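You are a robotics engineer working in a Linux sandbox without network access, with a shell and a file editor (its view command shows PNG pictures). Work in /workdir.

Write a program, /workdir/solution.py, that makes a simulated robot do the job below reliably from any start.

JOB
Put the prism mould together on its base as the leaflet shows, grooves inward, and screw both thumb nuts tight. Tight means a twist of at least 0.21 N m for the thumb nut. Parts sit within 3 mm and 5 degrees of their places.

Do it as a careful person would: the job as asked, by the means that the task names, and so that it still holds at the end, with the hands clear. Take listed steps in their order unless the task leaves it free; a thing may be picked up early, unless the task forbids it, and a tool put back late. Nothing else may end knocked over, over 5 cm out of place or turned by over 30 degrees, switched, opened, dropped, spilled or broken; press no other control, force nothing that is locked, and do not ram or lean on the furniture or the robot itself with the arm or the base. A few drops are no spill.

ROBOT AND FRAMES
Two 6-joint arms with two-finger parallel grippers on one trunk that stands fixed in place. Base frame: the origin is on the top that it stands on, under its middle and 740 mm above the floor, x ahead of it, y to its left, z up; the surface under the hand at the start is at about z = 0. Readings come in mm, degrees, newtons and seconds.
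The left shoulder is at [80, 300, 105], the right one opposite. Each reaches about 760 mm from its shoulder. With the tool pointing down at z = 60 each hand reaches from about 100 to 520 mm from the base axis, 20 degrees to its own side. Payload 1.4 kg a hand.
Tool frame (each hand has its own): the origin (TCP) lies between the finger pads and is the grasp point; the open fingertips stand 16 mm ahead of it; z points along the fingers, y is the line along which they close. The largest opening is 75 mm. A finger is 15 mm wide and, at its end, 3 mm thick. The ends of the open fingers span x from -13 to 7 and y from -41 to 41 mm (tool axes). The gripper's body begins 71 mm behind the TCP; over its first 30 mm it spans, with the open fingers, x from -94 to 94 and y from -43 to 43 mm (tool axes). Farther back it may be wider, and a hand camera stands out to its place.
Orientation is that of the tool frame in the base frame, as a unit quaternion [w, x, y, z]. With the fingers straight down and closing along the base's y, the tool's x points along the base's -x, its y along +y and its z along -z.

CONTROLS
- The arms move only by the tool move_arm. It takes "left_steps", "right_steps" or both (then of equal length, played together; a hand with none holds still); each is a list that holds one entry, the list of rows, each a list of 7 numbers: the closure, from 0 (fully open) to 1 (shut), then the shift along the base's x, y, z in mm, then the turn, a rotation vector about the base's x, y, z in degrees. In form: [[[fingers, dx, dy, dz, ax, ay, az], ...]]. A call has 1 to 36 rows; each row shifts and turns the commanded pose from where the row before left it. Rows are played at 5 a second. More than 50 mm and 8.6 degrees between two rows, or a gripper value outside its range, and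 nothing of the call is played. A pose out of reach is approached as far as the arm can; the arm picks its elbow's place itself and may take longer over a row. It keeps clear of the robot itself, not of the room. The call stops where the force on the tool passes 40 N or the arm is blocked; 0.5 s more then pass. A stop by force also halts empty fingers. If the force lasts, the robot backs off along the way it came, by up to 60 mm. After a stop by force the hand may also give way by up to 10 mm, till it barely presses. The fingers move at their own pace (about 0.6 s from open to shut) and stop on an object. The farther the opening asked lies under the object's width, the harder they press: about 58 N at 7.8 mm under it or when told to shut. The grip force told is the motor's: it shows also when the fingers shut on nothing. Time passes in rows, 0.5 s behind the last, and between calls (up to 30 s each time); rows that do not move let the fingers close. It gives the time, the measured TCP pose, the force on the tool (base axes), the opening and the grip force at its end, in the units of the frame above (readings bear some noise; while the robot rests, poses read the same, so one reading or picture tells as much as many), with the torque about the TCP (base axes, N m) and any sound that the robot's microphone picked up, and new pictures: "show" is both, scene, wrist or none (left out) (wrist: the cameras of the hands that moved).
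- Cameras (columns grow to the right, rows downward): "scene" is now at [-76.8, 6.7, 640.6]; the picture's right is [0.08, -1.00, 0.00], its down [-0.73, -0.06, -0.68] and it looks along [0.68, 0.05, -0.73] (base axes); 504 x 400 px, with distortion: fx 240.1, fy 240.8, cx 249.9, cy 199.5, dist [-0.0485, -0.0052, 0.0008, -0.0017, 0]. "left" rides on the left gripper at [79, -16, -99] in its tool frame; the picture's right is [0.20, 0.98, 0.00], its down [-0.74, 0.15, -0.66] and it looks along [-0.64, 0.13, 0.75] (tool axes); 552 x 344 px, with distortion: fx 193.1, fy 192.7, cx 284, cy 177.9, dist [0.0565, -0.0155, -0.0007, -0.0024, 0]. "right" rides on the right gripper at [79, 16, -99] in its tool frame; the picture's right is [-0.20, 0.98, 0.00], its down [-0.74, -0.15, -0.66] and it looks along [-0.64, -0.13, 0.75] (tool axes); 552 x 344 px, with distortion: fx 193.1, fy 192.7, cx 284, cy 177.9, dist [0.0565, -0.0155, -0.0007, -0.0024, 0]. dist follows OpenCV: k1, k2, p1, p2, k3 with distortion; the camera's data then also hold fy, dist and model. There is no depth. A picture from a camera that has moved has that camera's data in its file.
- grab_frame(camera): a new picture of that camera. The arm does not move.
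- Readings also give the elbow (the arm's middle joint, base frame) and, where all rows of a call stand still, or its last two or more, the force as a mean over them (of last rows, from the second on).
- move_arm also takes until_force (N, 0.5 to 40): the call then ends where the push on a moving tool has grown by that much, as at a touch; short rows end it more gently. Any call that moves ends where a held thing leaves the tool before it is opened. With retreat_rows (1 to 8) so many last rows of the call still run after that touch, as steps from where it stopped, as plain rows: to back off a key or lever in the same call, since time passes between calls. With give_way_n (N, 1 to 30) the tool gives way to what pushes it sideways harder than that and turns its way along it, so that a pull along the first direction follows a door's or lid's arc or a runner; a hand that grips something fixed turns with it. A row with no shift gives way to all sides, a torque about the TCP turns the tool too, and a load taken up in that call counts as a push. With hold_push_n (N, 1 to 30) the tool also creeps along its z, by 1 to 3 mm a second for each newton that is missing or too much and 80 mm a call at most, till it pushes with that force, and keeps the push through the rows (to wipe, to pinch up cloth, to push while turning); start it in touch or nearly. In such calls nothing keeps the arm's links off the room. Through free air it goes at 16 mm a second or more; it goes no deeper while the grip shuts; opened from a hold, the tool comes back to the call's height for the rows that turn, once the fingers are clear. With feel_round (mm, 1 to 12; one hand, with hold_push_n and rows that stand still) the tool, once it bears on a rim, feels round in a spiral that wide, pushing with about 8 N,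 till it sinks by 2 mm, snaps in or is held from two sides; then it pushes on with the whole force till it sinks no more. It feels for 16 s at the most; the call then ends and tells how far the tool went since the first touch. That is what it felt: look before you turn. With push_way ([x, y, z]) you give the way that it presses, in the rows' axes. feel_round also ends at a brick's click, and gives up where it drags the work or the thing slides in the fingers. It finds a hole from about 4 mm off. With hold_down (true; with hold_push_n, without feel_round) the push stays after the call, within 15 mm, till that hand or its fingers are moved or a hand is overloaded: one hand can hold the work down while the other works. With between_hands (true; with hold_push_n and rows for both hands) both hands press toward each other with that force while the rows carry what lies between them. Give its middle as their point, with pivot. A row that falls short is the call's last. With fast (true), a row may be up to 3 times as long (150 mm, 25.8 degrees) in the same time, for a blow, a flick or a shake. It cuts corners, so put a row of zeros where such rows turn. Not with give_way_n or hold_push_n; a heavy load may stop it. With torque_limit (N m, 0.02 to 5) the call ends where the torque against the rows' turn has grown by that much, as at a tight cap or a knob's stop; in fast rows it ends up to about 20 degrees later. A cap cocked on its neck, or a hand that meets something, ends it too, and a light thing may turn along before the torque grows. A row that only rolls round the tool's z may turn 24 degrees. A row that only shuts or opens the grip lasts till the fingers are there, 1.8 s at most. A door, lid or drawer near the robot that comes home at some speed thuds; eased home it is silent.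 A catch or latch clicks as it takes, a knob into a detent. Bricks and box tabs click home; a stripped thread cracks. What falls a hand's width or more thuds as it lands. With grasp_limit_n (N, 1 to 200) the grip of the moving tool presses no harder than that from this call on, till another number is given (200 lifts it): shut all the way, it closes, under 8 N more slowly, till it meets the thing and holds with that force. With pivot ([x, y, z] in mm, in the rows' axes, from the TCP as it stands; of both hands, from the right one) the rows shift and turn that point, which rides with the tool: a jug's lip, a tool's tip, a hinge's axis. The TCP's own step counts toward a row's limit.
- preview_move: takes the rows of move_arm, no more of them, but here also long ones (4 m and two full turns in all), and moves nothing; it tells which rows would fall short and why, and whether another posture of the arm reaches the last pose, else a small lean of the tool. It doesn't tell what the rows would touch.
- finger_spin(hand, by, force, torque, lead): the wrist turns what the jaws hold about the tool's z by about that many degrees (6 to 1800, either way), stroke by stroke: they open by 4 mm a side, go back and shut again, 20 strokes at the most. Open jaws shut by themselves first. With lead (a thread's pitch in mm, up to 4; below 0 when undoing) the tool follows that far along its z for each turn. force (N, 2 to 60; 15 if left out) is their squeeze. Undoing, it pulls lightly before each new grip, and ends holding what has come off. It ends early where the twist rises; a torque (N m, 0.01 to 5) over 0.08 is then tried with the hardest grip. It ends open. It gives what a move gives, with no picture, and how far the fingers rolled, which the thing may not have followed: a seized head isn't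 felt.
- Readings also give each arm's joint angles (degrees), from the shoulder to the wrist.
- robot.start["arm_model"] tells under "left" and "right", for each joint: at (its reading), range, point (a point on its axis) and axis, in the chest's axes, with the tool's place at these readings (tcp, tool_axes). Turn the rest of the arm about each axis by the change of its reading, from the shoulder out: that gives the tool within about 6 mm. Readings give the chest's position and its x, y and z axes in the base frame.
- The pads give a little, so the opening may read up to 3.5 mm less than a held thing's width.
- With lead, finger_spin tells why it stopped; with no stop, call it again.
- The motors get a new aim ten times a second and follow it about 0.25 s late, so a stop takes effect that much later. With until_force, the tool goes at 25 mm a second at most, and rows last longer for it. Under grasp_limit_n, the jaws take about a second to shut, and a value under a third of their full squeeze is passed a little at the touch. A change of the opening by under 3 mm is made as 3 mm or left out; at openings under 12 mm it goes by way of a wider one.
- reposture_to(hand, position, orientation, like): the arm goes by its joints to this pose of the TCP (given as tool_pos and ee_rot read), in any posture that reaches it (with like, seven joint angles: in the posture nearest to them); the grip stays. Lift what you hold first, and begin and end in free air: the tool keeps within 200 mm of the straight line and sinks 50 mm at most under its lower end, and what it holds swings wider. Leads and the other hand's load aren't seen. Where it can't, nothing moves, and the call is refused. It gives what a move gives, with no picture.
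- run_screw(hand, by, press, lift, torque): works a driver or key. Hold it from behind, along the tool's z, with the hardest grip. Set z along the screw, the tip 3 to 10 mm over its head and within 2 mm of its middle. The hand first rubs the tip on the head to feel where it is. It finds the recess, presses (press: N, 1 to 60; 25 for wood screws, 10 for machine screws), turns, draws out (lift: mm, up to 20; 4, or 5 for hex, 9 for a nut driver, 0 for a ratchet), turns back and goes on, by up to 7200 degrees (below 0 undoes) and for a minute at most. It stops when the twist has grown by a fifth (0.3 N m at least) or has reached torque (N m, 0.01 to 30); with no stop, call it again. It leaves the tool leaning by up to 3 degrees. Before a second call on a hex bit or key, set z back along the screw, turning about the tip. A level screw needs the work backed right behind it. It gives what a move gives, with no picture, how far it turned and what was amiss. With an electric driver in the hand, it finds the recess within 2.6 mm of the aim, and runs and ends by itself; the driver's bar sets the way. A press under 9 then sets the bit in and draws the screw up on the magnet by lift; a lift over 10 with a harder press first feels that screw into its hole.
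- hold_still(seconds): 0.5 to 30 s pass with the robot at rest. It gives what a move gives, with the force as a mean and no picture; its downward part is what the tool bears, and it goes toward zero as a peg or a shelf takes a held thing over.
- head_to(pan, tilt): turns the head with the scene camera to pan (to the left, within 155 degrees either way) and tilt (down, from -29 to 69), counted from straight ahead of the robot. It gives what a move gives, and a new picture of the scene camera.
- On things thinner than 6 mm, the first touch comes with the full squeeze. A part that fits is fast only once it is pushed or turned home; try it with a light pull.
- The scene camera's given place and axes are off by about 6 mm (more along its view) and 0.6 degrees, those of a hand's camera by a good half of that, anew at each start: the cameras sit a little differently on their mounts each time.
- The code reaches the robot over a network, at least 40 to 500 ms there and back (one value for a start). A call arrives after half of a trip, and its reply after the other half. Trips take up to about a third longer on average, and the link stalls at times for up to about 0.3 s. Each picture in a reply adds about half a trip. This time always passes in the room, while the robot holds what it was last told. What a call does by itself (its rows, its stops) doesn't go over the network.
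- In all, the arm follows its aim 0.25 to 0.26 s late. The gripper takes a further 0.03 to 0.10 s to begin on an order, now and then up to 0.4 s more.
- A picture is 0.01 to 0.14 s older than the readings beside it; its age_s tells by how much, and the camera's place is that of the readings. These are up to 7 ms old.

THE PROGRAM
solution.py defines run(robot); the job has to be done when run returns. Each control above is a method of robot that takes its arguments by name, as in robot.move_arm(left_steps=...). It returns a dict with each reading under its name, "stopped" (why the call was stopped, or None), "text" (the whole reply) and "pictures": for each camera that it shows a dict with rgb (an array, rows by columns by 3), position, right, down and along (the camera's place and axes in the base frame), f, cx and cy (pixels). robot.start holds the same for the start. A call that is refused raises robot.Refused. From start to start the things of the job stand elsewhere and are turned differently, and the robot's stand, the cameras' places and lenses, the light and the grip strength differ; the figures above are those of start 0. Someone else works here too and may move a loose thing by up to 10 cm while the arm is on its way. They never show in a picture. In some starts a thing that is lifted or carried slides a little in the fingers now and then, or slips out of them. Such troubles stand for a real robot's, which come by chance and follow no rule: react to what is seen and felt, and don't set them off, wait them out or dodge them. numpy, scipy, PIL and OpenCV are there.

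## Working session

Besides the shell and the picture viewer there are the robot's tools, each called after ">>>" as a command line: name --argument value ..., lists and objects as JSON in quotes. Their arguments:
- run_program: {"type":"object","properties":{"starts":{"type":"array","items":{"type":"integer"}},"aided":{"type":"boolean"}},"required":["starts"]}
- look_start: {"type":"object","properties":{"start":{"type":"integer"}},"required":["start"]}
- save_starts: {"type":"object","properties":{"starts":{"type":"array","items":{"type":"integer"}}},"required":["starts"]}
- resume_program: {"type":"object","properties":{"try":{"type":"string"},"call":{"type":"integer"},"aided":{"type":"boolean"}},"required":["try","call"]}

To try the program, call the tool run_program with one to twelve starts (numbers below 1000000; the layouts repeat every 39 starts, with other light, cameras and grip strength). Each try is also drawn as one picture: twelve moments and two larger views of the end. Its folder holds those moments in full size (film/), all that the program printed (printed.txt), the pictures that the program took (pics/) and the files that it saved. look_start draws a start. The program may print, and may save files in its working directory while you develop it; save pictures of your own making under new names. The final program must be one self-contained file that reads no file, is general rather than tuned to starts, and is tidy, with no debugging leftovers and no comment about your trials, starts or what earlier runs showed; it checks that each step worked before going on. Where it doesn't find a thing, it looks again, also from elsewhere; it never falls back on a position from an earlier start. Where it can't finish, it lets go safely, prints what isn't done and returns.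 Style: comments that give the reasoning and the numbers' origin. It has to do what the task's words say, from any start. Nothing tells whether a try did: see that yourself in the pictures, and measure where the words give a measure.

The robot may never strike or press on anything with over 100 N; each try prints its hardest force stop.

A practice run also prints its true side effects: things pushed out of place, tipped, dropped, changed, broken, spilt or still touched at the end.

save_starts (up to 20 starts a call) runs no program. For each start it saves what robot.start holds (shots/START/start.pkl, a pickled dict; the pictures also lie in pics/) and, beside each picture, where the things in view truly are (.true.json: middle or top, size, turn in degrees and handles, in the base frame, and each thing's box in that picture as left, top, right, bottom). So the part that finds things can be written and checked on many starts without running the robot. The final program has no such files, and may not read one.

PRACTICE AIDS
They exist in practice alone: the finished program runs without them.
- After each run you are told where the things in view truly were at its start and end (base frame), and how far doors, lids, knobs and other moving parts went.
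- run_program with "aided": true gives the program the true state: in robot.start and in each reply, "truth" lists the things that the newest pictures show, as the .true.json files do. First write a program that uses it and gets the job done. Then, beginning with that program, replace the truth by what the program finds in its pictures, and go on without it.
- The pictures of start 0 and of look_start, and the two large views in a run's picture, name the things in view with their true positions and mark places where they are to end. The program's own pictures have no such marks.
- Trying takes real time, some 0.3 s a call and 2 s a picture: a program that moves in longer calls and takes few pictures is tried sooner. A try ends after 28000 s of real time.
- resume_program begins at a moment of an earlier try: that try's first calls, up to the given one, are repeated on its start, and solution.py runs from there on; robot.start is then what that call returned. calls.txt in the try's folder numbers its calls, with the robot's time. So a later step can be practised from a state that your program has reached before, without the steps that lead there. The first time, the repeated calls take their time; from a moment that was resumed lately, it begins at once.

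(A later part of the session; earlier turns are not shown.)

```bash
cd /workdir && sed -n 860,1250p solution.py
```

```text
        self.joints, self.lag = self.reading, np.zeros(6)
        self.opening, self.closure = start[name + '_grip_width'], 0.0
        self.held, self.load, self.idle_twist = None, NO_LOAD, 0.1
        # A joint rests anywhere in a band about its aim. Its middle and half width are learnt on the way.
        self.band = np.c_[np.zeros(6), self.FRICTION]
        self.band_doubt = np.tile(np.diag([0.2 ** 2, 0.2 ** 2]), (6, 1, 1))

        mount = inv(self.read_pose(start)) @ camera_pose(start['pictures'][name])
        self.camera = Thing(belief, 'camera', mount, (3.3, 2.2, 3.3, 0.3, 0.3, 0.3), self)
        self.fingers = Thing(belief, 'fingers', np.eye(4), np.zeros(6), self, finger_shape(np.sign(mount[1, 3])))

    # ---- kinematics

    def forward(self, q):
        """Tool poses for a stack of joint angles, and their Jacobians at the tool."""
        q = np.atleast_2d(q)
        R, p = np.tile(np.eye(3), (len(q), 1, 1)), np.zeros((len(q), 3))
        points, axes = [], []
        for point, axis, angle in zip(self.points, self.axes, (q - self.home).T):
            points.append(R @ point + p)
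            axes.append(R @ axis)
            R = R @ turn(np.outer(angle, axis))
            p = points[-1] - R @ point
        T = np.tile(np.eye(4), (len(q), 1, 1))
        T[:, :3, :3], T[:, :3, 3] = R @ self.home_pose[:3, :3], R @ self.home_pose[:3, 3] + p
        axes, levers = np.stack(axes, 2), T[:, :3, 3:] - np.stack(points, 2)
        return T, np.concatenate([np.cross(axes, levers, axis=1) * RAD, axes], 1)

    def guess(self, goals):
        """Rough joint angles with the elbow up and the wrist not flipped, as the arm stands at the start."""
        wrist = goals[:, :3, 3] - 165 * goals[:, :3, 2] - self.points[0]     # the last two axes meet 165 mm behind the tool
        pan = np.arctan2(wrist[:, 1], wrist[:, 0]) / RAD
        rest = turn(np.outer(-pan, UP)) @ goals[:, :3, :3] @ self.home_pose[:3, :3].T
        q = np.tile(self.home, (len(goals), 1))
        q[:, 0] += pan * self.axes[0, 2]
        q[:, 3:] += Rotation.from_matrix(rest).as_euler('YXZ', degrees=True) * self.axes[(3, 4, 5), (1, 0, 2)]
        return q

    def inverse(self, goals, lean=False):
        """Joint angles for a stack of poses. With `lean`, the tool tilts where the wrist would hit its limit."""
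        q = self.guess(goals)
        for _ in range(40):
            T, J = self.forward(q)
            error = np.c_[goals[:, :3, 3] - T[:, :3, 3], turn_vector(goals[:, :3, :3] @ T[:, :3, :3].transpose(0, 2, 1))]
            step = np.linalg.solve(J, error[..., None])[..., 0]
            if lean:
                way = np.linalg.solve(J, np.c_[np.zeros((len(q), 3)), J[:, 3:, WRIST]][..., None])[..., 0]
                excess = q[:, WRIST] + step[:, WRIST] - self.limits()[WRIST, 1] - self.errors(self.belief.x, q)[:, WRIST] + 0.5
                step -= way * (np.maximum(excess, 0) / way[:, WRIST])[:, None]
            q += step * np.minimum(1, 15 / (np.abs(step).max(1, keepdims=True) + 1e-9))
            if np.abs(step).max() < 2e-3:
                break
        return q

    def limits(self):
        """The robot refuses aims within 2 degrees of a limit, and the aim runs ahead by the friction.

        The elbow stays bent by 30 degrees: nearer to straight, a millimetre of reach takes degrees of turn.
        """
        limits = self.range + (3.8, -3.8)
        limits[ELBOW, 0] = 30
        return limits

    def weight_levers(self, q):
        """Lever of the hand's weight about the three pitch joints, in units of 300 mm."""
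        return self.forward(q)[1][:, 2, 1:4] / (300 * RAD)

    def errors(self, x, q):
        """True joint angles minus `joints`, for a stack of postures."""
        errors = np.tile(x[self.offset] + x[self.wander] + x[self.flex] * self.lag, (len(np.atleast_2d(q)), 1))
        errors[:, 1:4] += x[self.sag] * self.weight_levers(q)
        return errors

    def frame(self, x):
        """The tool's true pose for state x, and how that moves with x (see Thing.frame)."""
        (T,), (J,) = self.forward(self.joints + self.errors(x, self.joints))
        T[:3, 3] += x[self.shift]
        J, G = twist_map(T[:3, 3]) @ J, np.zeros((6, len(x)))
        G[:, self.offset] = G[:, self.wander] = J
        G[:, self.flex], G[:, self.sag] = J * self.lag, J[:, 1:4] * self.weight_levers(self.joints)
        G[:3, self.shift] = np.eye(3)
        return T, G

    @property
    def pose(self):
        return self.frame(self.belief.x)[0]

    def joints_for(self, poses, lean=False):
        """The values of `joints` that put the tool truly at these poses."""
        x = self.belief.x
        q = self.inverse(pose(-x[self.shift]) @ np.array(poses), lean)
        q[:, 5] = (q[:, 5] + 180) % 360 - 180
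        return q - self.errors(x, q)

    def poses_at(self, q):
        return pose(self.belief.x[self.shift]) @ self.forward(q + self.errors(self.belief.x, q))[0]

    def fold_gap(self, q):
        """For a stack of postures, the room between hand and upper arm.

        The robot keeps the camera about 68 mm, and the gripper's body 110 mm, from that link's middle line.
        """
        pan, pitch = (turn(np.outer(q[:, j] - self.home[j], self.axes[j])) for j in (0, SHOULDER))
        shoulder = self.points[0] + pan @ (self.points[SHOULDER] - self.points[0])
        link, T, gaps = pan @ pitch @ (self.points[ELBOW] - self.points[SHOULDER]), self.forward(q)[0], []
        for point, least in ((self.camera.local[:3, 3], 68), ((0, 0, -85), 110)):
            away = T[:, :3, :3] @ point + T[:, :3, 3] - shoulder
            share = ((away * link).sum(1) / (link ** 2).sum(1)).clip(0, 1)
            gaps.append(norm(away - share[:, None] * link, axis=1) - least)
        return np.minimum(*gaps)

    def room(self, poses):
        """For each pose, about how many degrees the nearest joint has left to turn (negative: out of reach)."""
        q, limits = self.joints_for(poses), self.limits()
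        room = np.c_[q - limits[:, 0], limits[:, 1] - q, self.fold_gap(q) / 3].min(1)
        return np.where(norm((self.poses_at(q) - poses)[:, :3, 3], axis=1) < 1, room, -99)

    # ---- readings

    def read_pose(self, reply):
        w, *xyz = reply[self.name + '_ee_rot']
        return pose(reply[self.name + '_tool_pos'], Rotation.from_quat([*xyz, w]).as_matrix())

    def read_joints(self, reply):
        """Joint readings come in steps of 0.1 degrees, 0.7 mm at the tool; the pose reading refines them."""
        q = np.array(reply[self.name + '_joint angles'])[JOINTS]
        (T,), (J,) = self.forward(q)
        return q + np.linalg.solve(J.T @ J + np.eye(6), J.T @ step_between(T, self.read_pose(reply)))

    def take_in(self, reply):
        self.reply, self.opening = reply, reply[self.name + '_grip_width']
        self.reading = self.read_joints(reply)
        lag = self.reading - self.aim
        joints = self.reading + self.FLEX * lag
        keep = np.exp(-norm(joints - self.joints) / 50)
        jolt = np.hypot(0.01, 0.06 * np.minimum(np.abs(lag - self.lag), 1))
        self.belief.loosen(self.wander, np.hypot(self.WANDER * np.sqrt(1 - keep ** 2), jolt), keep)
        self.band_doubt += np.diag([0.02 ** 2 + (1 - keep) * 0.15 ** 2, 0.01 ** 2 + (1 - keep) * 0.07 ** 2])
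        self.joints, self.lag = joints, lag

    def middle(self, q):
        """For a stack of postures, how far from them the aim must lie to carry the load and push no way."""
        T, J = self.forward(q)
        centre, weight = self.load
        lift = J[:, 2] / RAD + np.cross(J[:, 3:].transpose(0, 2, 1), (T[:, :3, :3] @ centre)[:, None])[..., 2]
        return self.band[:, 0] + self.COMPLIANCE * weight * lift / 1000

    def learn_band(self, heading, shortfall):
        """A joint that has just moved freely has stopped at the trailing edge of its band."""
        for j in np.flatnonzero(heading):
            h, P = np.array([1, heading[j]]), self.band_doubt[j]
            gain = P @ h / (h @ P @ h + 0.13 ** 2)
            self.band[j] += gain * np.clip(shortfall[j], -0.7, 0.7)
            self.band_doubt[j] = P - np.outer(gain, h @ P)

    # ---- moving

    def send(self, aims, rest=1, **options):
        """Plays joint aims as rows of move_arm. Gives False if a torque limit or the arm's reach cut that short."""
        poses, rows = self.forward(np.array([self.aim, *aims]))[0], []
        for a, b in zip(poses, poses[1:]):
            step = step_between(a, b)
            n = int(max(norm(step[:3]) / 48, norm(step[3:]) / 8.3)) + 1      # a row may be 50 mm, 8.6 degrees
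            rows += [[self.closure, *(step / n).tolist()]] * n
        rows += [[self.closure, 0, 0, 0, 0, 0, 0]] * rest
        for i in range(0, len(rows), 36):
            reply = self.robot.move_arm(**{self.name + '_steps': [rows[i:i + 36]]}, **options)
            stop = reply['stopped']
            if stop or 'out of reach' in reply['text']:
                self.find_aim(reply)
                if stop and not ('torque_limit' in options and 'torque' in stop):
                    raise Trouble(stop)
                return False
        self.aim = aims[-1] if len(aims) else self.aim
        self.take_in(reply)
        return True

    def find_aim(self, reply):
        """After a stop the robot's aim isn't known, so it is set anew to where the arm stands."""
        self.aim = (self.read_joints(reply) + self.band[:, 0]).clip(*(self.range + (2.5, -2.5)).T)
        T = self.forward(self.aim)[0][0]
        *xyz, w = Rotation.from_matrix(T[:3, :3]).as_quat().tolist()
        try:
            reply = self.robot.reposture_to(hand=self.name, position=T[:3, 3].tolist(), orientation=[w, *xyz],
                                            like=reply[self.name + '_joint angles'])
        except self.robot.Refused:      # the robot then aims at where it was stopped
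            self.aim = self.read_joints(reply)
        self.take_in(reply)

    def follow(self, path, free=True, **options):
        """Leads the joints along `path`, aiming ahead of each by its friction.

        A joint left at the edge of its band slips on later, so in `free` air the aim ends in the middle.
        """
        start = at = turned_at = self.joints
        heading, aims = np.zeros(6), []
        for q, middle in zip(path, self.middle(np.array(path))):
            way = np.where(np.abs(q - at) > 0.02, np.sign(q - at), 0)
            turned_at = np.where(way * heading < 0, at, turned_at)
            heading, at = np.where(way, way, heading), np.where(way, q, at)
            aims.append(at + middle + heading * self.band[:, 1])
        aims += [aims[-1]] + [at + middle] * free
        done = self.send(np.clip(aims, *(self.range + (2.2, -2.2)).T), rest=0, **options)
        if not done and norm((self.forward(at)[0] - self.forward(self.joints)[0])[0, :3, 3]) > 15:
            raise Trouble('a pose is out of reach')
        if done and free:
            moved = np.abs(at - turned_at) > np.where(turned_at == start, self.STICTION, 0.45)
            self.learn_band(heading * moved, at - self.joints)
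        return done

    def line(self, start, goal, speed):
        """Joint angles along a straight line between two true poses."""
        step = step_between(start, goal)
        return self.joints_for([nudge(start, step * u) for u in easing(max(norm(step[:3]), 4 * norm(step[3:])), speed)], True)

    def swing(self, start, goal, speed):
        """Joint angles between two true poses, each joint turning evenly, so none passes its limit."""
        a, b = self.joints_for([start, goal], True)
        return a + np.outer(easing(np.max(np.abs(b - a) * (6, 6, 6, 4, 4, 4)), speed), b - a)

    def move(self, goal, speed=100.0, free=True):
        return self.follow(self.line(self.pose, goal, speed), free)

    def inch(self, goal, point, reach, hover, tolerance):
        """A short move after which `sink` would take `point` (tool axes) exactly where `goal` puts it.

        Friction makes every joint that is set moving stop about 0.1 degrees off, so only those are
        moved that gain more than they risk. `reach` is how far the load sticks out from the point.
        Gives False, without moving, if that is so within `tolerance` at about `hover` above the goal.
        """
        wanted, J = self.joints_for([goal], True)[0] - self.joints, self.jacobian(point)
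        sideways = (J - np.outer(J[:, SHOULDER], J[2] / J[2, SHOULDER])) * np.c_[[1, 1, 0, 0.5, 0.5, 0.05 + reach * RAD]]
        best, lowest = np.zeros(6), norm(sideways @ wanted) ** 2
        if lowest > tolerance ** 2:
            lowest = np.inf
            for chosen in map(np.array, itertools.product((False, True), repeat=6)):
                if chosen.any() and not chosen[SHOULDER]:
                    step = np.zeros(6)
                    step[chosen] = np.linalg.lstsq(sideways[:, chosen], sideways @ wanted, rcond=None)[0]
                    cost = norm(sideways @ (wanted - step)) ** 2 + norm(sideways * chosen * np.hypot(0.1, 0.04 * step)) ** 2
                    if cost < lowest and step[WRIST] <= max(self.limits()[WRIST, 1] - self.joints[WRIST], 0):
                        best, lowest = step, cost
        too_low = hover - J[2] @ (best - wanted)
        if abs(too_low) > 2:
            best[SHOULDER] = too_low / J[2, SHOULDER]
        if best.any():
            # A step too short to break a joint loose gets a run-up.
            run_up = self.joints - np.sign(best) * 0.5 * (np.abs(best) < self.STICTION)
            self.follow([run_up] * (2 if (run_up != self.joints).any() else 0) + [self.joints + best / 2, self.joints + best])
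        return bool(best.any())

    def sink(self, point, depth):
        """Lowers `point` by the shoulder alone: however that joint sticks and slips, the way is the same."""
        step = np.eye(6)[SHOULDER] * -depth / self.jacobian(point)[2, SHOULDER]
        self.follow(self.joints + np.outer((0.25, 0.5, 0.75, 1), step), free=False)

    def twist(self):
        """The clockwise torque, in N m, that the hand is read to exert about the vertical."""
        return self.reply[self.name + '_torque'][2]

    def jacobian(self, point):
        (T,), (J,) = self.forward(self.joints)
        return np.vstack([J[:3] + np.cross(J[3:].T, T[:3, :3] @ point).T * RAD, J[3:]])

    def picture(self):
        """A picture from the hand's camera, with readings of the same moment."""
        reply = self.robot.move_arm(show='wrist', **{self.name + '_steps': [[[self.closure, 0, 0, 0, 0, 0, 0]]]})
        self.take_in(reply)
        return reply['pictures'][self.name]

    def relax(self):
        """Moves the aim to the middle of the band, so that the arm neither creeps nor pushes."""
        self.send(self.joints + self.middle(self.joints), rest=0)

    def set_opening(self, opening, **options):
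        self.closure = float(np.clip(1 - opening / FULL_OPENING, 0, 1))
        self.send([], rest=2, **options)


def camera_pose(picture):
    return pose(picture['position'], turn(turn_vector(np.c_[picture['right'], picture['down'], picture['along']])))


def easing(length, speed):
    """Shares of a way, one for each row of 0.2 s, that start and end gently."""
    n = int(np.ceil(length / (0.2 * speed) * 1.3 + 0.01))
    u = np.arange(1, n + 1) / n
    return u - 0.5 * np.sin(2 * np.pi * u) / (2 * np.pi)

# ---------------------------------------------------------------------------- ways to hold a part

def grip(x, y, z, yaw, lean):
    """A tool pose in a part's frame; `lean` tilts the hand toward its camera's side."""
    return upright(x, y, z, yaw) @ FINGERS_DOWN @ pose(rotation=turn((0, -lean, 0)))


def bar_grips(shifts, leans, x=0.0, top=WALL_HEIGHT, yaws=(0,)):
    """Grips across a bar, 8 mm under its top and shifted along it toward the camera, with costs."""
    return [(upright(x, yaw=yaw) @ grip(-shift, 0, top - 8, 0, lean), cost + abs(lean - leans[0]) / 10)
            for yaw in yaws for shift, cost in shifts.items() for lean in leans]


def flat_grips(side):
    """Grips on the edges of a fallen bar, by the half that will lie away from the other hand.

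    It is only 10 mm high, so the fingertips go right down to the floor.
    """
    return [(grip(-shift * side, 0, 16 + abs(lean) / 7, yaw, lean), (shift - 15 + abs(lean)) / 5)
            for yaw in (0, 180) for shift in (15, 35) for lean in (0, 12, -12)]


def leaning_grip(height, yaw, lean):
    """A grip that points at a ring's middle, at that height, and keeps the fingertips off the floor."""
    return grip(0, 0, height, yaw, lean) @ upright(z=-max(9, (18 - height) / np.cos(lean * RAD)))


def tipping_grips(height, by_ends=False):
    """Grips on a toppled ring, best with the fingers pointing away from its top.

    The camera lets the hand lean by 40 degrees and its heel by 30 the other way. By its ends it can only be moved.
    """
    ways = [(180, 40, 0), (0, -30, 0), (180, 25, 3), (0, -15, 3), (0, 0, 8), (180, 0, 10)] + [(90, 0, 14), (270, 0, 14)] * by_ends
    return [(leaning_grip(height, yaw, lean), cost) for yaw, lean, cost in ways]


def rough_grips(kind):
    """All the grips that will do just to move a part out of a tight spot."""
    if kind in TOPPLED:
        return flat_grips(1) + flat_grips(-1)
    if kind in RINGS:
        return HANDLING[kind].grips + [(leaning_grip(11, 0, lean), 3) for lean in (25, 40, -15, -30)]
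    if kind == 'hopper':
        return HANDLING[kind].grips
    return bar_grips({0: 0, 20: 1, -20: 1, 45: 3, -45: 3}, (0, 10, -10, 20, 30), yaws=(0, 180))


class Handling:
    def __init__(self, weight, width, spare, grips, turns, entry, end=(0, 0, 0)):
        self.weight = weight    # from how far it pulls the arm down
        self.width = width      # between the pads
        self.spare = spare      # room left on each side while the fingers go down over it
        self.grips = grips      # tool poses in the part's frame, with costs
        self.turns = turns      # turns about its upright axis that leave it the same
        self.entry = entry      # how far above its seat it meets what guides it
        self.end = end          # one of the two points of its underside that have to go in


ANY_TURN = range(0, 360, 10)
HANDLING = {
    # The fingers must pass beside the stud, so a plate is held 17 mm past its middle.
    'plate': Handling(7.2, 12, 9, bar_grips({-17: 0, 45: 4}, (0, -5, 5, 10, 15, 20), yaws=(0, 180)), [0], FENCE_TOP - BASE_TOP, (95, 0, 0)),
    # Held toward the camera, a wall shows it the end that goes into the groove.
    'wall': Handling(5.2, 10, 9, bar_grips({20: 0, 10: 0.5, 30: 0.5, 0: 1.5}, (5, 0, 10, 15, 20, 25, 30)), [0, 180], WALL_HEIGHT, (83, 0, 0)),
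    'hopper': Handling(5.5, 5, 9, bar_grips({15: 0, 0: 0.5, 30: 1}, (20, 10, 15, 25, 30, 35, 40), 25, HOPPER_HEIGHT, (90, -90)),
                       [0, 180], STUD_TOP - BASE_TOP - WALL_HEIGHT, (0, STUD_Y, 0)),
    # The fingertips stand 16 mm ahead of the tool's origin, so they end 3 mm above a ring's underside.
    'collar': Handling(0.5, 22, 8, [(grip(0, 0, 20, 0, lean), lean / 10) for lean in (0, 10, 20)], ANY_TURN,
                       STUD_TOP - BASE_TOP - WALL_HEIGHT - EAR_HEIGHT),
    'nut': Handling(0.7, 27.5, 8, [(grip(0, 0, 19, 0, 0), 0)], ANY_TURN,
                    STUD_TOP - BASE_TOP - WALL_HEIGHT - EAR_HEIGHT - COLLAR_HEIGHT - THREAD),
    'fallen wall': Handling(5.2, 40, 4.5, None, [0], 0, (83, 0, 0)),
    'supine plate': Handling(7.2, 40, 4.5, None, [0], 0, (95, 0, 0)),
    'prone plate': Handling(7.2, 40, 4.5, None, [0], 0, (95, 0, 0)),
    'fallen collar': Handling(0.5, 23, 7, tipping_grips(11, by_ends=True), [0, 180], 0),
    'fallen nut': Handling(0.7, 27.5, 8, tipping_grips(13.8), [0], 0),
    'upturned nut': Handling(0.7, 27.5, 8, tipping_grips(5.4), ANY_TURN, 0),
}
# A bar is taken from the other hand well to one side of it, and leaning, since it is held high.
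OFFERED_GRIPS = bar_grips({40: 0, 30: 1}, (25, 20, 30), yaws=(0, 180))

# What may have happened to a thing since it was last seen (see View.correct).
PUSHED = (6, 6, 0, 0, 0, 3)             # on the table
SLID = (4, 0.1, 4, 0.3, 4, 0.3)         # between the pads, in tool axes
SHIFTED = (4, 2, 3, 1.5, 2, 1)          # on the base
TWIST = 0.45            # N m above what is read while the nut runs free: the 0.21 asked, and room for error
ROUND_NUT = 44.0        # the opening at which the fingers go round a nut
NUT_SEAT = BASE_TOP + WALL_HEIGHT + EAR_HEIGHT + COLLAR_HEIGHT
MAST = np.array([(0, 0, z, 55) for z in range(0, 300, 20)])      # the robot keeps its hands out of these balls
SCREWED = (0, 0, 3, 0, 0, 0)            # on a stud
PLAY = (0.6, 0.6, 0.02, 0.1, 0.1, 0.3)  # what a seat leaves open


def rests(shape, T, others):
    """Whether a shape at T lies on the table, a tray's 12 mm rim or other things, as far as one view tells heights."""
    points = np.vstack([carry(thing.pose, thing.shape.point) for thing in others])
    under = (np.abs(carry(inv(T), points)[:, :2]) < np.abs(shape.point[:, :2]).max(0) + 8).all(1)
    return -12 < carry(T, shape.point)[:, 2].min() < points[under, 2].max(initial=12) + 12


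def drawn_in(T):
    """For a level hand, the pose 100 mm back with the fingers down. Swung while level, it would sweep far out."""
```

```bash
cd /workdir && sed -n 1250,1620p solution.py
```

```text
    """For a level hand, the pose 100 mm back with the fingers down. Swung while level, it would sweep far out."""
    return pose(T[:3, 3] - 100 * T[:3, 2], turn(90 * np.cross(T[:3, 2], (0, 0, -1))) @ T[:3, :3])


# ---------------------------------------------------------------------------- the job

class Job:
    def __init__(self, robot):
        self.robot, self.belief = robot, Belief()
        self.left, self.right = self.arms = [Arm(robot, name, self.belief) for name in ('left', 'right')]
        self.scene = Thing(self.belief, 'camera', camera_pose(robot.start['pictures']['scene']), (5, 4, 5, 0.4, 0.4, 0.4))
        self.parts = [Thing(self.belief, kind, np.eye(4), np.zeros(6)) for kind in LOOKS for _ in range(LOOKS[kind].count)]
        self.base, self.lost = self.parts[0], set(self.parts)
        self.doubtful = set()                   # parts that may have been dropped or knocked over
        self.probe = Thing(self.belief, None, np.eye(4), np.zeros(6))       # stands in for one of them in trial fits
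        self.failures = []                      # the parts that could not be picked up, with the grips tried
        self.placed = {}                        # the parts by their steps
        self.homes, self.origins = {}, {}       # where each part was first taken from, and where last
        self.out = set(self.arms)               # the arms that are not parked
        self.bare_spots = []
        for arm in self.arms:
            View(robot.start['pictures'][arm.name], arm.camera, []).correct([[arm.fingers]])

    @property
    def things(self):
        """The parts whose places are known."""
        return [part for part in self.parts if part not in self.lost and part.parent not in self.lost]

    def other(self, arm):
        return self.right if arm is self.left else self.left

    # ---- seeing

    def view(self, arm):
        view = View(arm.picture(), arm.camera, self.things)
        for piece in gripper_pieces(arm.opening):
            view.block(carry(inv(arm.camera.local), piece), 3)
        return view

    def look(self, arm, jolts=()):
        """Takes a picture with this hand and corrects the belief; gives the things that it showed."""
        for thing in self.things:
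            if thing.parent is None:
                self.belief.loosen(thing.slot, (0.05, 0.05, 0, 0, 0, 0.02))
        mould = [self.base, *self.placed.values()]
        groups = [mould] + [[thing] for thing in self.things if thing not in mould]
        groups = [group for group in groups if norm(group[0].pose[:2, 3] - arm.pose[:2, 3]) < 160 + 40 * (group is mould)]
        if arm.opening > FULL_OPENING - 0.6 and arm.closure == 0:
            groups.append([arm.fingers])
        return self.view(arm).correct(groups, jolts)

    def see(self, arm, jolts):
        """A look that has to show all these things."""
        found = self.look(arm, jolts)
        for thing in jolts:
            if thing not in found or thing.marks > 15 and thing.match < thing.enough:
                if thing.parent is self.base and thing not in self.placed.values():
                    self.lost.add(thing)
                raise Trouble(f'the {thing.kind} is not where it was expected')

    def take_up(self, view, part, T, depth, tilt):
        """Takes a part that has been found at T as known, with that much doubt about its height and tilt."""
        b = self.belief
        self.lost.discard(part)
        view.things = self.things
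        part.put(T, (4, 4, 0, 0, 0, 2))
        if part.kind == 'plate':
            view.face(part)
        # Fitted from a wide doubt, its place gets tied to the camera's error.
        b.loosen(part.slot, (15, 15, depth, tilt, tilt, 0))
        b.x, b.P = view.fit([part], b.x, (2.5, 2))[:2]
        b.loosen(part.slot, (1.5, 1.5, depth / 5, tilt / 2, tilt / 2, 0.7))

    def search(self, view):
        """Takes up those of the lost parts that this view shows standing upright."""
        search = Search(view)
        search.cover(self.things)
        for kind in LOOKS:
            missing = [part for part in self.parts if part in self.lost and role(part.kind) == kind]
            finds = list(itertools.islice(search.find(kind), len(missing)))
            moves = np.reshape([norm((T - part.pose)[:2, 3]) for T in finds for part in missing], (len(finds), len(missing)))
            for i, j in zip(*linear_sum_assignment(np.sqrt(moves))):        # most parts are where they were
                T, part = finds[i], missing[j]
                if part is self.base:       # it looks the same both ways round, but the parts on it are counted from one end
                    T = T @ upright(yaw=180 * (T[:3, 0] @ part.pose[:3, 0] < 0))
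                elif self.base not in self.lost and (np.abs((inv(self.base.pose) @ T)[:2, 3]) < BASE_SIZE).all():
                    T = lifted(T, BASE_TOP - T[2, 3])
                part.kind = kind
                self.take_up(view, part, T, 0.02 if part is self.base else 0.3, 0.01)
                search.cover(self.things)
        return search

    def hunt(self, view, part):
        """Tries every way in which a part may lie under the hand; gives whether one of them shows."""
        name, probe, eye = role(part.kind), self.probe, view.camera.pose[:3, 3]
        others = [thing for thing in self.things if thing is not part]
        search, view.things = Search(view), others
        search.cover([thing for thing in others if role(thing.kind) == name])
        search.explain(others)
        tilt, best = 0.5 if name in RINGS else 4, (0, None, None)
        if part not in self.lost:       # what is believed already has a head start
            view.things = [*others, part]
            best = (1.3 * merit(view.best_fit([part]), 0.62), None, None)
        view.things = [*others, probe]
        for probe.kind, T in search.candidates(name, view.camera.parent.pose[:2, 3]):
            probe.put(T, (2, 2, 2, tilt, tilt, 12 if probe.kind in ('fallen collar', 'fallen nut') else 2))
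            probe.loosen_along((T[:3, 3] - eye) * 12 / (eye[2] - T[2, 3]))
            fit = view.best_fit([probe])
            T = view.camera.pose @ inv(view.camera.frame(fit.x)[0]) @ probe.frame(fit.x)[0]
            if merit(fit) > best[0] and rests(probe.shape, T, others):
                best = merit(fit), probe.kind, T
        score, kind, T = best
        if kind in TOPPLED and name not in RINGS:
            # A bar doesn't swap ends as it falls. A wall's ends are alike, but its top falls away from where it stood.
            was, now = part.pose @ TOPPLED.get(part.kind, np.eye(4)), T @ TOPPLED[kind]
            if (now[:3, 2] @ (T - was)[:3, 3] if part.kind == 'wall' else now[:3, 0] @ was[:3, 0]) < 0:
                T = T @ upright(yaw=180)
        if kind:
            part.kind = kind
            self.take_up(view, part, T, 12, tilt)
        return score > 0

    def examine(self, part, lead=None):
        """Looks down on where a part is thought to be. A find counts once it holds from another side."""
        kind, last, lost = part.kind, part.pose, part in self.lost
        spot = last[:2, 3] if lead is None else lead
        for pan in (0, 60, -60, 30, -30):
            arm = min(self.arms, key=lambda arm: norm(spot - arm.points[0, :2]))
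            x, y = spot - arm.points[0, :2]
            self.look_from(arm, self.beside(arm, np.arctan2(y, x) / RAD * arm.side, np.clip(np.hypot(x, y), 160, 370))
                           @ upright(yaw=pan * arm.side))
            self.look(arm)
            believed, before = part not in self.lost and part.kind, part.pose
            if self.hunt(self.view(arm), part):
                spot = part.pose[:2, 3]
                if part.kind == believed and norm((part.pose - before)[:3, 3]) < 12:
                    return
            elif pan == -60 and not believed:
                break
        part.kind = kind
        part.put(last, (4, 4, 0.3, 0.01, 0.01, 2))
        if lost:
            self.lost.add(part)

    def survey(self):
        """Finds all loose parts afresh, with the arms out of the way; the hands look for what stays hidden."""
        self.park(*self.arms)
        loose = {part for part in self.things if part.parent is None}
        self.lost |= loose
        picture = self.robot.grab_frame(camera='scene')['pictures']['scene']
        search = self.search(View(picture, self.scene, self.things))
        self.bare_spots = list(search.bare_spots())
        self.doubtful |= loose & self.lost - {self.base}
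        for arm in self.arms:
            if self.base not in self.lost:      # the base's known shape shows how far the arm's readings are off
                self.look_from(arm, self.base.pose @ upright(-50, 60 * arm.side))
                self.see(arm, {self.base: PUSHED})
        for part in self.parts:
            if part in self.doubtful and self.base not in self.lost:
                self.examine(part)
                for lead in search.leads(role(part.kind)) if part in self.lost else []:
                    if part in self.lost:
                        self.examine(part, lead)
        for pan, arm in itertools.product((0, -60, 45), self.arms):
            missing = [part for part in self.parts if part in self.lost]
            if missing:
                self.look_from(arm, self.beside(arm, pan))
                self.look(arm)
                self.search(self.view(arm))
                for part in missing:
                    if part in self.doubtful and self.base not in self.lost:
                        if part not in self.lost or self.hunt(self.view(arm), part):
                            self.examine(part)
        if self.base in self.lost:
            raise Trouble('the base is not to be seen')

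    def look_from(self, arm, spot):
        self.park(self.other(arm))
        arm.closure = 0.0
        self.travel(arm, lifted(spot, 135) @ FINGERS_DOWN)

    # ---- keeping clear

    def clearance(self, arm, poses, opening, without=None, load=None):
        """Distance, at each tool pose, between the hand (with its load) and the other parts' edges."""
        housing = carry(arm.camera.local, corners((-21, 21), (-21, 21), (-25, 0)))
        pieces = gripper_pieces(opening) + [housing, HEEL]
        if load:
            pieces += [carry(load.local, corners(*box.T)) for box in load.shape.boxes]
        hulls = [np.unique(ConvexHull(piece).equations.round(3), axis=0) for piece in pieces]
        others = [thing for thing in self.things if thing not in (without, load)]
        balls = np.vstack([MAST] + [np.c_[carry(thing.pose, thing.shape.point), np.abs(thing.shape.radius)][::2] for thing in others])
        points, radii = balls[:, :3], balls[:, 3]
        result = []
        for T in poses:
            near = norm(points - T[:3, 3], axis=1) < 190
            local = carry(inv(T), points[near])
            gaps = [((local @ hull[:, :3].T + hull[:, 3]).max(1) - radii[near]).min(initial=99) for hull in hulls]
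            result.append(min(*gaps, carry(T, np.vstack([housing, HEEL]))[:, 2].min() - TRAY_FLOOR))
        return np.array(result)

    def travel(self, arm, goal):
        """Goes up, across and down to `goal`, as low as leaves 15 mm of room on the way across."""
        if arm.pose[2, 2] > -0.5:
            arm.move(drawn_in(arm.pose))
        start, ways = arm.pose, []
        lowest = max(start[2, 3], goal[2, 3])
        for height in np.arange(lowest, max(lowest + 20, 220), 10):
            a, b = lifted(start, height - start[2, 3]), lifted(goal, height - goal[2, 3])
            across = arm.swing(a, b, 200)
            room = self.clearance(arm, arm.poses_at(across), arm.opening, load=arm.held).min()
            ways.append((min(room, 15) - 0.05 * height, a, across, b))      # beside the mast, height gains nothing
            if room > 15:
                break
        _, a, across, b = max(ways, key=lambda way: way[0])
        self.out.add(arm)
        arm.follow([*arm.line(start, a, 100), *across, *arm.line(b, goal, 100)])

    def beside(self, arm, pan, distance=215):
        """A spot on the table near the arm's foot, turned outward by `pan` from straight ahead."""
        return pose(arm.points[0] * (1, 1, 0)) @ upright(yaw=pan * arm.side) @ upright(distance)

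    def park(self, *arms):
        """Swings the hands out to their own sides, where they hide little and are in no one's way."""
        for arm in arms:
            if arm in self.out and not arm.held:
                self.travel(arm, lifted(self.beside(arm, 45), 135) @ FINGERS_DOWN)
                self.out.remove(arm)

    # ---- choosing a grip

    def strain(self, arm, part, poses, rise, opening):
        """Cost of working at each tool pose: joints near their limits, the hand near other things."""
        poses = np.array(poses)
        room = np.minimum(arm.room(poses), arm.room(lifted(poses, rise)))
        cost = np.maximum(4 - room, 0) + 10 * np.maximum(-room, 0)
        gap = self.clearance(arm, poses[room > -6], opening, without=part)
        cost[room > -6] += 0.5 * np.maximum(6 - gap, 0) + 5 * np.maximum(1.5 - gap, 0)
        return cost + np.abs(arm.joints_for(poses)[:, 5]) / 100

    def choose(self, arm, part, goal=None, rise=0, grips=None):
        """The grip, and the turns of the part and of its goal, with which both ends are easiest."""
        how = HANDLING[part.kind]
        holds, own_costs = zip(*grips or (OFFERED_GRIPS if part.parent in self.arms else how.grips))
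        costs = np.zeros((2, len(holds), len(how.turns)))
        for cost, T, up, spare in zip(costs, (part.pose, goal), (55, rise), (how.spare, 3)):
            if T is not None:
                poses = [T @ upright(yaw=yaw) @ hold for hold in holds for yaw in how.turns]
                cost.flat = self.strain(arm, part, poses, up, how.width + 2 * spare)
        total = costs.min(2).sum(0) + own_costs + [4 * self.failures.count((part, arm, k)) for k in range(len(holds))]
        k = total.argmin()
        over = part.shape.boxes[:, 1, 2].max() - holds[k][2, 3] + 16
        return Plan(total[k], arm, k, holds[k], over, *(how.turns[cost[k].argmin()] for cost in costs))

    def easiest(self, part, plans):
        plan = min(plans, key=lambda plan: plan.cost)
        if plan.cost > 60:
            self.failures.append((part, None, None))
            raise Trouble(f'no hand can take the {part.kind}')
        return plan

    # ---- picking up

    def grasp(self, arm, part, force=200):
        arm.set_opening(0, grasp_limit_n=force)
        if not -4 < arm.opening - HANDLING[part.kind].width < 2:
            raise Trouble(f'the fingers closed to {arm.opening:.0f} mm on the {part.kind}')

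    def hover(self, part, plan):
        """Goes over a part and finds it from close by. Gives False if it faces the other way than planned."""
        arm = plan.arm
        part.anchor = part.anchor @ upright(yaw=plan.pick_turn)
        self.park(self.other(arm))
        arm.closure = 0.0
        self.failures.append((part, arm, plan.number))      # till the fingers have it
        self.travel(arm, lifted(part.pose @ plan.hold, plan.over + 35))
        if role(part.kind) in ('plate', 'wall'):      # pushed lengthwise, most of its edges would still match
            part.loosen_along(25 * part.local[:3, 0])
        self.see(arm, {part: PUSHED})
        if part.kind == 'plate' and self.view(arm).face(part):
            self.failures.pop()
            return False
        return True

    def pick(self, part, plan):
        how, arm, hold, over = HANDLING[part.kind], plan.arm, plan.hold, plan.over
        arm.closure = 1 - (how.width + 2 * how.spare) / FULL_OPENING
        arm.move(lifted(part.pose @ hold, over + 6), speed=60)
        self.see(arm, {part: PUSHED})
        arm.move(part.pose @ hold, speed=50)
        self.see(arm, {part: PUSHED})
        for _ in range(4):
            if not arm.inch(part.pose @ hold, np.zeros(3), 40, hover=0, tolerance=1.0):
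                break
        if norm(step_between(arm.pose, part.pose @ hold)[:3]) > 7:
            raise Trouble(f'the hand does not get round the {part.kind}')
        self.grasp(arm, part)
        self.failures.pop()
        giver = self.other(arm) if self.other(arm).held else None
        self.homes.setdefault(part, part.pose)
        self.origins[part] = self.stand_for(arm, part) if giver else part.pose
        # The pads centre it and square it up; along them it stays as it stood.
        part.hand_over(arm, (0.4, 3, 0.3, 2, 0.3, 2))
        part.constrain(inv(hold), (99, 0.3, 99, 0.6, 99, 0.4))
        arm.held, arm.load = part, (carry(part.local, (0, 0, part.shape.boxes[:, 1, 2].max() / 2)), how.weight)
        arm.band_doubt[:, 0, 0] += (0.03 * how.weight) ** 2
        if giver:
            giver.held, giver.load = None, NO_LOAD
            giver.set_opening(FULL_OPENING)
            arm.relax()
            giver.move(giver.pose @ upright(z=-45), speed=40)
            self.park(giver)
        else:
            arm.move(lifted(arm.pose, 25), speed=50)
        self.see(arm, {part: SLID})

    # ---- putting down

    def heights(self, part, goal):
        """How far the two ends of the part's underside are above their places."""
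        ends = np.outer((1, -1), HANDLING[part.kind].end)
        return (carry(part.pose, ends) - carry(goal, ends))[:, 2]

    def over(self, arm, goal, height):
        """The tool pose that has the held part at `height` above its goal."""
        return lifted(goal, height) @ inv(arm.held.local)

    def line_up(self, arm, goal, entry):
        """Inches the held part over the mouth of its seat; gives how far that shifted it."""
        part, before = arm.held, arm.held.pose
        for tolerance in (0.5, 0.5, 0.5, 0.6, 0.6, 0.7, 0.7, 0.8, 0.9, 1.0):
            if not arm.inch(self.over(arm, goal, entry), part.local[:3, 3], norm(HANDLING[part.kind].end), 5, tolerance):
                break
        return norm(step_between(before, part.pose)[:3])

    def enter(self, arm, goal, jolts):
        """Lets the lined-up part into the mouth of its seat; gives whether both its ends are well inside."""
        part, entry = arm.held, HANDLING[arm.held.kind].entry
        for depth in (4, 9, 14):        # a loaded shoulder may stick
            arm.sink(part.local[:3, 3], self.heights(part, goal()).mean() - entry + depth)
            if self.heights(part, goal()).mean() < entry - 0.5:
                break
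        for depth in (13, 19):
            arm.move(self.over(arm, goal(), entry - depth), speed=25, free=False)
            self.belief.loosen(self.base.slot, (0.3, 0.3, 0, 0, 0, 0.1))
            self.belief.loosen(part.slot, (0.3, 0.1, 0.3, 0.3, 0.5, 0.2))
            self.see(arm, jolts)
            inside = entry - self.heights(part, goal()).max()
            if not 1.5 < inside < 4.5:      # the lead-in is about 1.5 mm deep; short of that it rests on the rim
                break
        return inside >= 4.5

    def insert(self, arm, part, seat):
        """Lowers the held part into its seat, a function that gives its pose on the base."""
        how = HANDLING[part.kind]
        jolts = {self.base: PUSHED, part: SLID}

        def goal():
            return self.base.pose @ seat()

        aside = upright(15, -12 * np.sign(seat()[1, 3])) if part.kind == 'plate' else np.eye(4)
        self.travel(arm, self.over(arm, self.base.pose @ aside @ seat(), how.entry + 28))
        self.belief.loosen(part.slot, (0.7, 0.1, 0.7, 0.2, 0.7, 0.1))
        self.see(arm, jolts)
        arm.move(self.over(arm, goal(), how.entry + 7), speed=40)
        for attempt in range(4):
            for _ in range(4):
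                self.see(arm, jolts)
                if self.line_up(arm, goal(), how.entry) < 3:
                    break
            if self.enter(arm, goal, jolts):
```

```bash
cd /workdir && sed -n 1620,1990p solution.py
```

```text
            if self.enter(arm, goal, jolts):
                break
            arm.move(self.over(arm, goal(), how.entry + 8), speed=40, free=False)
            arm.relax()
        else:
            raise Trouble(f'the {part.kind} does not go in')
        for _ in range(4):
            if self.lower(arm, goal()):
                break
            # It has caught on an edge or slid in the fingers; lifted a little, it can centre itself again.
            arm.move(self.over(arm, goal(), self.heights(part, goal()).max() + 4), speed=25)
            self.see(arm, jolts)
        else:
            raise Trouble(f'the {part.kind} does not go down to its seat')
        self.belief.loosen(self.base.slot, (0.5, 0.5, 0, 0, 0, 0.2))
        self.let_go(arm)
        part.put(seat(), PLAY, self.base)
        self.see(arm, {self.base: PUSHED, part: SHIFTED})

    def lower(self, arm, goal):
        """Lets the held part down till it stands; gives whether that is at its goal.

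        The soft arm presses with 0.7 N per mm that it aims too deep. Under that push, the height
        as reckoned from the joints may be up to 6 mm too great; the look after letting go tells better.
        """
        part, height = arm.held, np.inf
        for depth in (4, 9, 14):
            arm.move(self.over(arm, goal, -depth), speed=40, free=False)
            before, height = height, self.heights(part, goal).max()
            if not 2 < height < 8 + depth / 2 or before - 0.5 < height:
                break
        return self.heights(part, goal).mean() < 8

    def let_go(self, arm):
        part = arm.held
        part.hand_over(None, (0.5, 0.5, 0.5, 0.5, 0.5, 0.3))
        arm.held, arm.load = None, NO_LOAD
        arm.relax()
        arm.set_opening(max(HANDLING[part.kind].width, arm.opening) + 8)
        arm.band_doubt[:, 0, 0] += (0.03 * HANDLING[part.kind].weight) ** 2
        arm.move(lifted(arm.pose, 35), speed=50)

    def set_down(self, arm, spot, tips=(0,)):
        """Puts the held part down, turned as suits the hand, and tipped about its y by the most that it can."""
        part, ways = arm.held, []
        for yaw, tip in itertools.product(ANY_TURN if role(part.kind) in RINGS else HANDLING[part.kind].turns, tips):
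            T = pose(rotation=turn((0, -tip, 0)))
            ways.append((spot @ upright(z=-carry(T, part.shape.point)[:, 2].min() * bool(tip), yaw=yaw) @ T, -tip / 4))
        goals, gains = zip(*ways)
        goal = goals[np.argmin(self.strain(arm, part, [self.over(arm, T, 0) for T in goals], 30, arm.opening + 8) + gains)]
        self.park(self.other(arm))
        self.travel(arm, self.over(arm, goal, 25))
        self.look(arm, {part: SLID})
        arm.move(self.over(arm, goal, 6), speed=40)
        self.lower(arm, goal)
        self.let_go(arm)
        part.put(upright(*part.pose[:2, 3], spot[2, 3], yaw_of(part.pose)), (2, 2, 0.02, 0.01, 0.01, 1))

    # ---- screwing

    def arc(self, arm, nut, step=7.5):
        """Joint angles, `step` degrees apart, for a clockwise stroke about a nut.

        At long reach the wrist's limit cuts the circle into two arcs. The hand keeps to the one that
        it is in, and leans a little only if both are too short.
        """
        centre = upright(*nut.pose[:2, 3], NUT_SEAT + 18)
        q = arm.joints_for([centre @ upright(yaw=yaw) @ FINGERS_DOWN for yaw in np.arange(0, 360, step)], lean=True)
        q = q[np.argsort(arm.clockwise * q[:, 5])]
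        lean, within = np.arccos(-arm.poses_at(q)[:, 2, 2].clip(-1, 1)) / RAD, np.abs(q[:, 5]) < arm.limits()[5, 1] - 0.5
        for most in (0.3, 1.5, 3, 5):
            fits = within & (lean < most)
            arcs = [q[list(run)] for ok, run in itertools.groupby(range(len(q)), fits.__getitem__) if ok]
            path = max(arcs, key=lambda arc: len(arc) * step - 0.3 * np.abs(arc[:, 5] - arm.joints[5]).min(), default=[])
            if len(path) * step >= 60:
                return path
        raise Trouble('a nut is out of reach')

    def stroke(self, arm, nut, step):
        """The part of the arc that still lies ahead of the hand."""
        path = self.arc(arm, nut, step)
        return path[arm.clockwise * (path[:, 5] - arm.joints[5]) > 0]

    def reach_round(self, arm, nut):
        """Puts the open fingers round a nut on its stud."""
        arm.closure = 1 - ROUND_NUT / FULL_OPENING
        self.park(self.other(arm))
        self.travel(arm, lifted(arm.poses_at(self.arc(arm, nut)[:1])[0], 35))
        self.see(arm, {self.base: PUSHED, nut: SCREWED})
        arm.move(arm.poses_at(self.arc(arm, nut)[:1])[0], speed=40)

    def wind_back(self, arm, nut):
        """Takes the open fingers round the nut to where a stroke begins, and centres them."""
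        path = self.arc(arm, nut)
        arm.follow([*path[arm.clockwise * (path[:, 5] - arm.joints[5]) < 0][::-1], path[0]])
        self.see(arm, {self.base: PUSHED, nut: SCREWED})
        for _ in range(3):
            if not arm.inch(arm.poses_at(self.arc(arm, nut)[:1])[0], np.zeros(3), 0, hover=0, tolerance=1.5):
                break

    def end_stroke(self, arm, nut, start):
        """Lets go of the nut, which has followed the last joint since that stood at `start`; gives the angle."""
        angle = arm.clockwise * (arm.joints[5] - start)
        nut.anchor = lifted(nut.anchor, -angle / 360 * PITCH)
        self.belief.loosen(nut.slot, (0.05, 0.05, 0.2, 0, 0, 0))
        arm.closure = 1 - ROUND_NUT / FULL_OPENING
        arm.relax()
        return angle

    def run_down(self, side):
        """Screws a nut down to just above its collar.

        Tightened alone, it would tip the hopper about the end plate and lift the other ear off.
        """
        arm, nut = self.left if side > 0 else self.right, self.placed['nut', side]
        self.reach_round(arm, nut)
        idle, turned = [], 0.0
        for _ in range(60):
            self.wind_back(arm, nut)
            left = nut.local[2, 3] - NUT_SEAT - 0.65
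            if left < 0.2:
                arm.idle_twist = np.median(idle or [arm.idle_twist])
                return
            if left > THREAD + 3 - turned / 360 * PITCH * 0.7:      # it lags far behind its thread
                break
            self.grasp(arm, nut, 20)
            start = arm.joints[5]
            if arm.follow(self.stroke(arm, nut, 7.5)[:int(left / PITCH * 360 / 7.5)], free=False, torque_limit=0.3):
                idle.append(arm.twist())
            turned += self.end_stroke(arm, nut, start)
        raise Trouble('a nut does not go down its thread')

    def tighten(self, arm, nut):
        """Turns a nut on till it takes the twist.

        Against a tight nut, the soft wrist builds up 0.14 N m for each degree. So the steps are
        short enough to read the twist after each of them and stop in time.
        """
        self.reach_round(arm, nut)
        for _ in range(6):
            self.wind_back(arm, nut)
            self.grasp(arm, nut)
            start, twist, path = arm.joints[5], 0, self.stroke(arm, nut, 1.25)
            while twist < TWIST and len(path) > 3:
                path = path[3 if twist < 0.15 else 1:]
                arm.follow(path[:1], free=False)
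                twist = arm.twist() - arm.idle_twist
            self.end_stroke(arm, nut, start)
            if twist >= TWIST:
                arm.move(lifted(arm.pose, 35), speed=50)
                if abs(nut.local[2, 3] - NUT_SEAT) > 2.5:
                    raise Trouble('a nut has jammed before reaching its collar')
                return
        raise Trouble('a nut does not get tight')

    # ---- the steps

    def seat(self, step):
        """Where the part of this step belongs, in the base's frame."""
        kind, where = step
        if kind == 'plate':         # its grooves, on its -y side, face the middle
            return upright(0, where * PLATE_Y, BASE_TOP, 90 - 90 * where)
        if kind == 'wall':          # between the grooves' floors, as the plates truly stand in their holders
            a, b = (carry(self.placed['plate', side].local, (where * side, -2, 0)) for side in (1, -1))
            return upright(*(a + b)[:2] / 2, BASE_TOP, np.arctan2(a[1] - b[1], a[0] - b[0]) / RAD)
        below = {'hopper': 0, 'collar': EAR_HEIGHT, 'nut': EAR_HEIGHT + COLLAR_HEIGHT + THREAD}[kind]
        return upright(0, where * STUD_Y, BASE_TOP + WALL_HEIGHT + below)

    def sits(self, part, step):
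        """Whether the part is in the place of this step, within the task's 3 mm and 5 degrees (as far as can be seen)."""
        misses = [step_between(self.base.pose @ self.seat(step) @ upright(yaw=yaw), part.pose) for yaw in HANDLING[step[0]].turns]
        return part.kind == step[0] and any(norm(m[:2]) < 3 and abs(m[2]) < 3.5 and norm(m[3:5]) < 5 > abs(m[5]) for m in misses)

    def held_out(self, arm):
        """The pose in which a level hand offers a fallen bar: top up, clear of the studs, in the other hand's reach."""
        spot = np.array([260, -70 * arm.side, 163])
        x, y, _ = spot - arm.points[0]
        return upright(*spot, np.arctan2(y, x) / RAD - 90) @ pose(rotation=turn((90, 0, 0)))

    def stand_for(self, arm, part):
        """Where a hand can stand a bar that it has from the other one.

        A wall has room where that hand found its plate. A plate goes across the empty base, beside the studs,
        from where a quarter turn either way takes it to a seat.
        """
        if part.kind == 'wall':
            return self.origins[self.placed['plate', arm.side]]
        spot = self.base.pose @ upright(-45, -25 * len(self.placed), BASE_TOP, 90)
        return spot @ upright(yaw=180 * (spot[1, 0] * arm.side * (part.pose[:3, 0] @ arm.pose[:3, 0]) < 0))

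    def stand_up(self, part, plan):
        """Lifts a fallen bar by its edges and holds it out upright; gives the hand that is to take it.

        No hand can set it down that way, as one finger is then beneath it.
        """
        arm = plan.arm
        self.hover(part, plan)
        self.pick(part, plan)
        level = self.over(arm, self.held_out(arm), 0)
        self.travel(arm, drawn_in(level))
        arm.move(level)
        self.look(arm, {part: SLID})
        lying, part.kind = TOPPLED[part.kind], role(part.kind)
        self.origins[part] = self.origins[part] @ lying
        part.put(part.local @ lying, (3, 3, 3, 2, 2, 2), arm)
        return self.other(arm)

    def meeting_place(self, ring):
        """The bare spot at which both hands get round a ring most easily, also if it lands a little aside."""
        def cost(spot, room):
            poses = [spot @ grip(0, 0, 19, yaw, 0) for yaw in ANY_TURN]
            return sum(self.strain(arm, ring, poses, 55, ROUND_NUT + 16).min() for arm in self.arms) - room / 4 + abs(spot[1, 3]) / 50

        return min(self.bare_spots, key=lambda bare: cost(*bare))[0]

    def turn_over(self, part):
        """Takes a toppled ring with the hand leaning one way, and lets it go leaning the other.

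        A collar falls on its foot from 48 degrees on, a nut from 55, an upturned nut on its side from 66.
        """
        plan = self.easiest(part, [self.choose(arm, part) for arm in self.arms])
        self.hover(part, plan)
        self.pick(part, plan)
        self.set_down(plan.arm, self.meeting_place(part), (0, 40, 55, 62, 70, 76) if abs(plan.hold[1, 1]) > 0.9 else [0])
        self.lost.add(part)
        self.examine(part)
        if part in self.lost:
            raise Trouble(f'the {role(part.kind)} is not where it was put down')

    def make_easier(self, part, plans):
        """Moves a part if none of the plans suits where it lies; gives whether it did.

        A ring goes to the meeting place, where both hands reach it, and anything else to its home.
        """
        if min(plan.cost for plan in plans) < 12 or part.parent in self.arms:
            return False
        spot = self.meeting_place(part) if part.kind in RINGS else self.homes.get(part, part.pose)
        if norm((part.pose - spot)[:2, 3]) < 30:
            return False
        plan = self.easiest(part, plans + [self.choose(arm, part, spot, 30, rough_grips(part.kind)) for arm in self.arms])
        if any(plan is direct for direct in plans):
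            return False
        if self.hover(part, plan):
            self.pick(part, plan)
            self.set_down(plan.arm, spot)
        return True

    def fetch(self, part, step):
        """Picks up the part with a hand that can also put it in for this step; gives the plan."""
        kind, _ = step
        goal, rise, arms = self.base.pose @ self.seat(step), HANDLING[kind].entry + 12, self.arms
        for _ in range(7):
            if part.kind != kind and kind in RINGS:
                self.turn_over(part)
            elif part.kind != kind:
                plans = [self.choose(arm, part, self.held_out(arm), grips=flat_grips(arm.side)) for arm in arms]
                if not self.make_easier(part, plans):
                    arms = [self.stand_up(part, self.easiest(part, plans))]
            elif kind == 'plate' and part.parent in self.arms:      # held as it is offered, it would not pass the stud
                plan = self.easiest(part, [self.choose(arms[0], part)])
                if self.hover(part, plan):
                    self.pick(part, plan)
                    self.set_down(plan.arm, self.origins[part])
                    arms = self.arms
            else:
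                plans = [self.choose(arm, part, goal, rise) for arm in arms]
                if not self.make_easier(part, plans):
                    plan = self.easiest(part, plans)
                    if self.hover(part, plan):
                        self.pick(part, plan)
                        return plan
        raise Trouble(f'the {kind} does not get into a hand')

    def select(self, step):
        """The part to take next.

        What lies on the base or on other things goes first. A fallen one goes last, when its neighbours
        are out of the fingers' way, and so does one that can't be picked up for now.
        """
        loose = [part for part in self.things if role(part.kind) == step[0] and part not in self.placed.values()]
        if not loose:
            raise Trouble(f'no {step[0]} is to be seen')
        goal, failed = self.base.pose @ self.seat(step), [part for part, *_ in self.failures]
        return min(loose, key=lambda part: (failed.count(part) // 2, part.pose[2, 3] < BASE_TOP - 2.5,
                                            part.kind in TOPPLED, norm((part.pose - goal)[:2, 3])))

    def place(self, step):
        part = self.select(step)
        self.doubtful.add(part)
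        if self.sits(part, step):       # it has dropped into its place
            part.put(self.seat(step), PLAY, self.base)
        else:
            plan = self.fetch(part, step)
            self.insert(plan.arm, part, lambda: self.seat(step) @ upright(yaw=plan.seat_turn))
            if not self.sits(part, step):
                raise Trouble(f'the {part.kind} does not sit in its place')
        self.doubtful.remove(part)
        self.placed[step] = part

    def recover(self):
        """Empties the hands and takes them up out of the way."""
        for arm in sorted(self.arms, key=lambda arm: arm.held is not None):
            part = arm.held
            if part and arm.opening > HANDLING[part.kind].width - 4.5:
                self.set_down(arm, self.origins[part])
            elif part:
                part.put(part.pose, np.zeros(6))
                self.lost.add(part)
                arm.held, arm.load = None, NO_LOAD
            elif arm.closure == 1:
                arm.set_opening(min(arm.opening + 16, FULL_OPENING))
            if arm in self.out:
                arm.move(lifted(arm.pose, max(125 - arm.pose[2, 3], 5)), speed=60)

    def persist(self, action):
        """Does a step; after a trouble it looks at everything afresh and tries again."""
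        for attempt in range(8):
            try:
                if attempt or self.base in self.lost:
                    self.recover()
                    self.survey()
                return action()
            except (Trouble, self.robot.Refused) as trouble:
                print('Trouble:', trouble)
        raise Trouble('eight attempts have failed')

    def tighten_both(self):
        """Tightening the second nut may ease the first, so that is tried again."""
        for arm in (self.left, self.right, self.left):
            self.tighten(arm, self.placed['nut', arm.side])

    def steps(self):
        for step in STEPS:
            yield f'put the {step[0]} at {step[1]} in its place', partial(self.place, step)
            if step[0] == 'nut':
                yield f'screw the nut at {step[1]} down', partial(self.run_down, step[1])
        yield 'tighten both nuts', self.tighten_both

    def assemble(self):
        steps = list(self.steps())
        try:
            while steps:
                self.persist(steps[0][1])
                steps.pop(0)
        except Trouble:
            print('Not done:', '; '.join(name for name, _ in steps))
        for _ in range(3):
            try:
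                self.recover()
                return self.park(*self.arms)
            except (Trouble, self.robot.Refused) as trouble:
                print('Trouble:', trouble)


# `over` is the lift from the grip that puts the fingertips level with the part's top.
Plan = namedtuple('Plan', 'cost arm number hold over pick_turn seat_turn')
STEPS = [('plate', 1), ('plate', -1), *(('wall', x) for x in GROOVES[::-1]), ('hopper', 0),
         ('collar', -1), ('collar', 1), ('nut', -1), ('nut', 1)]


def run(robot):
    Job(robot).assemble()
```

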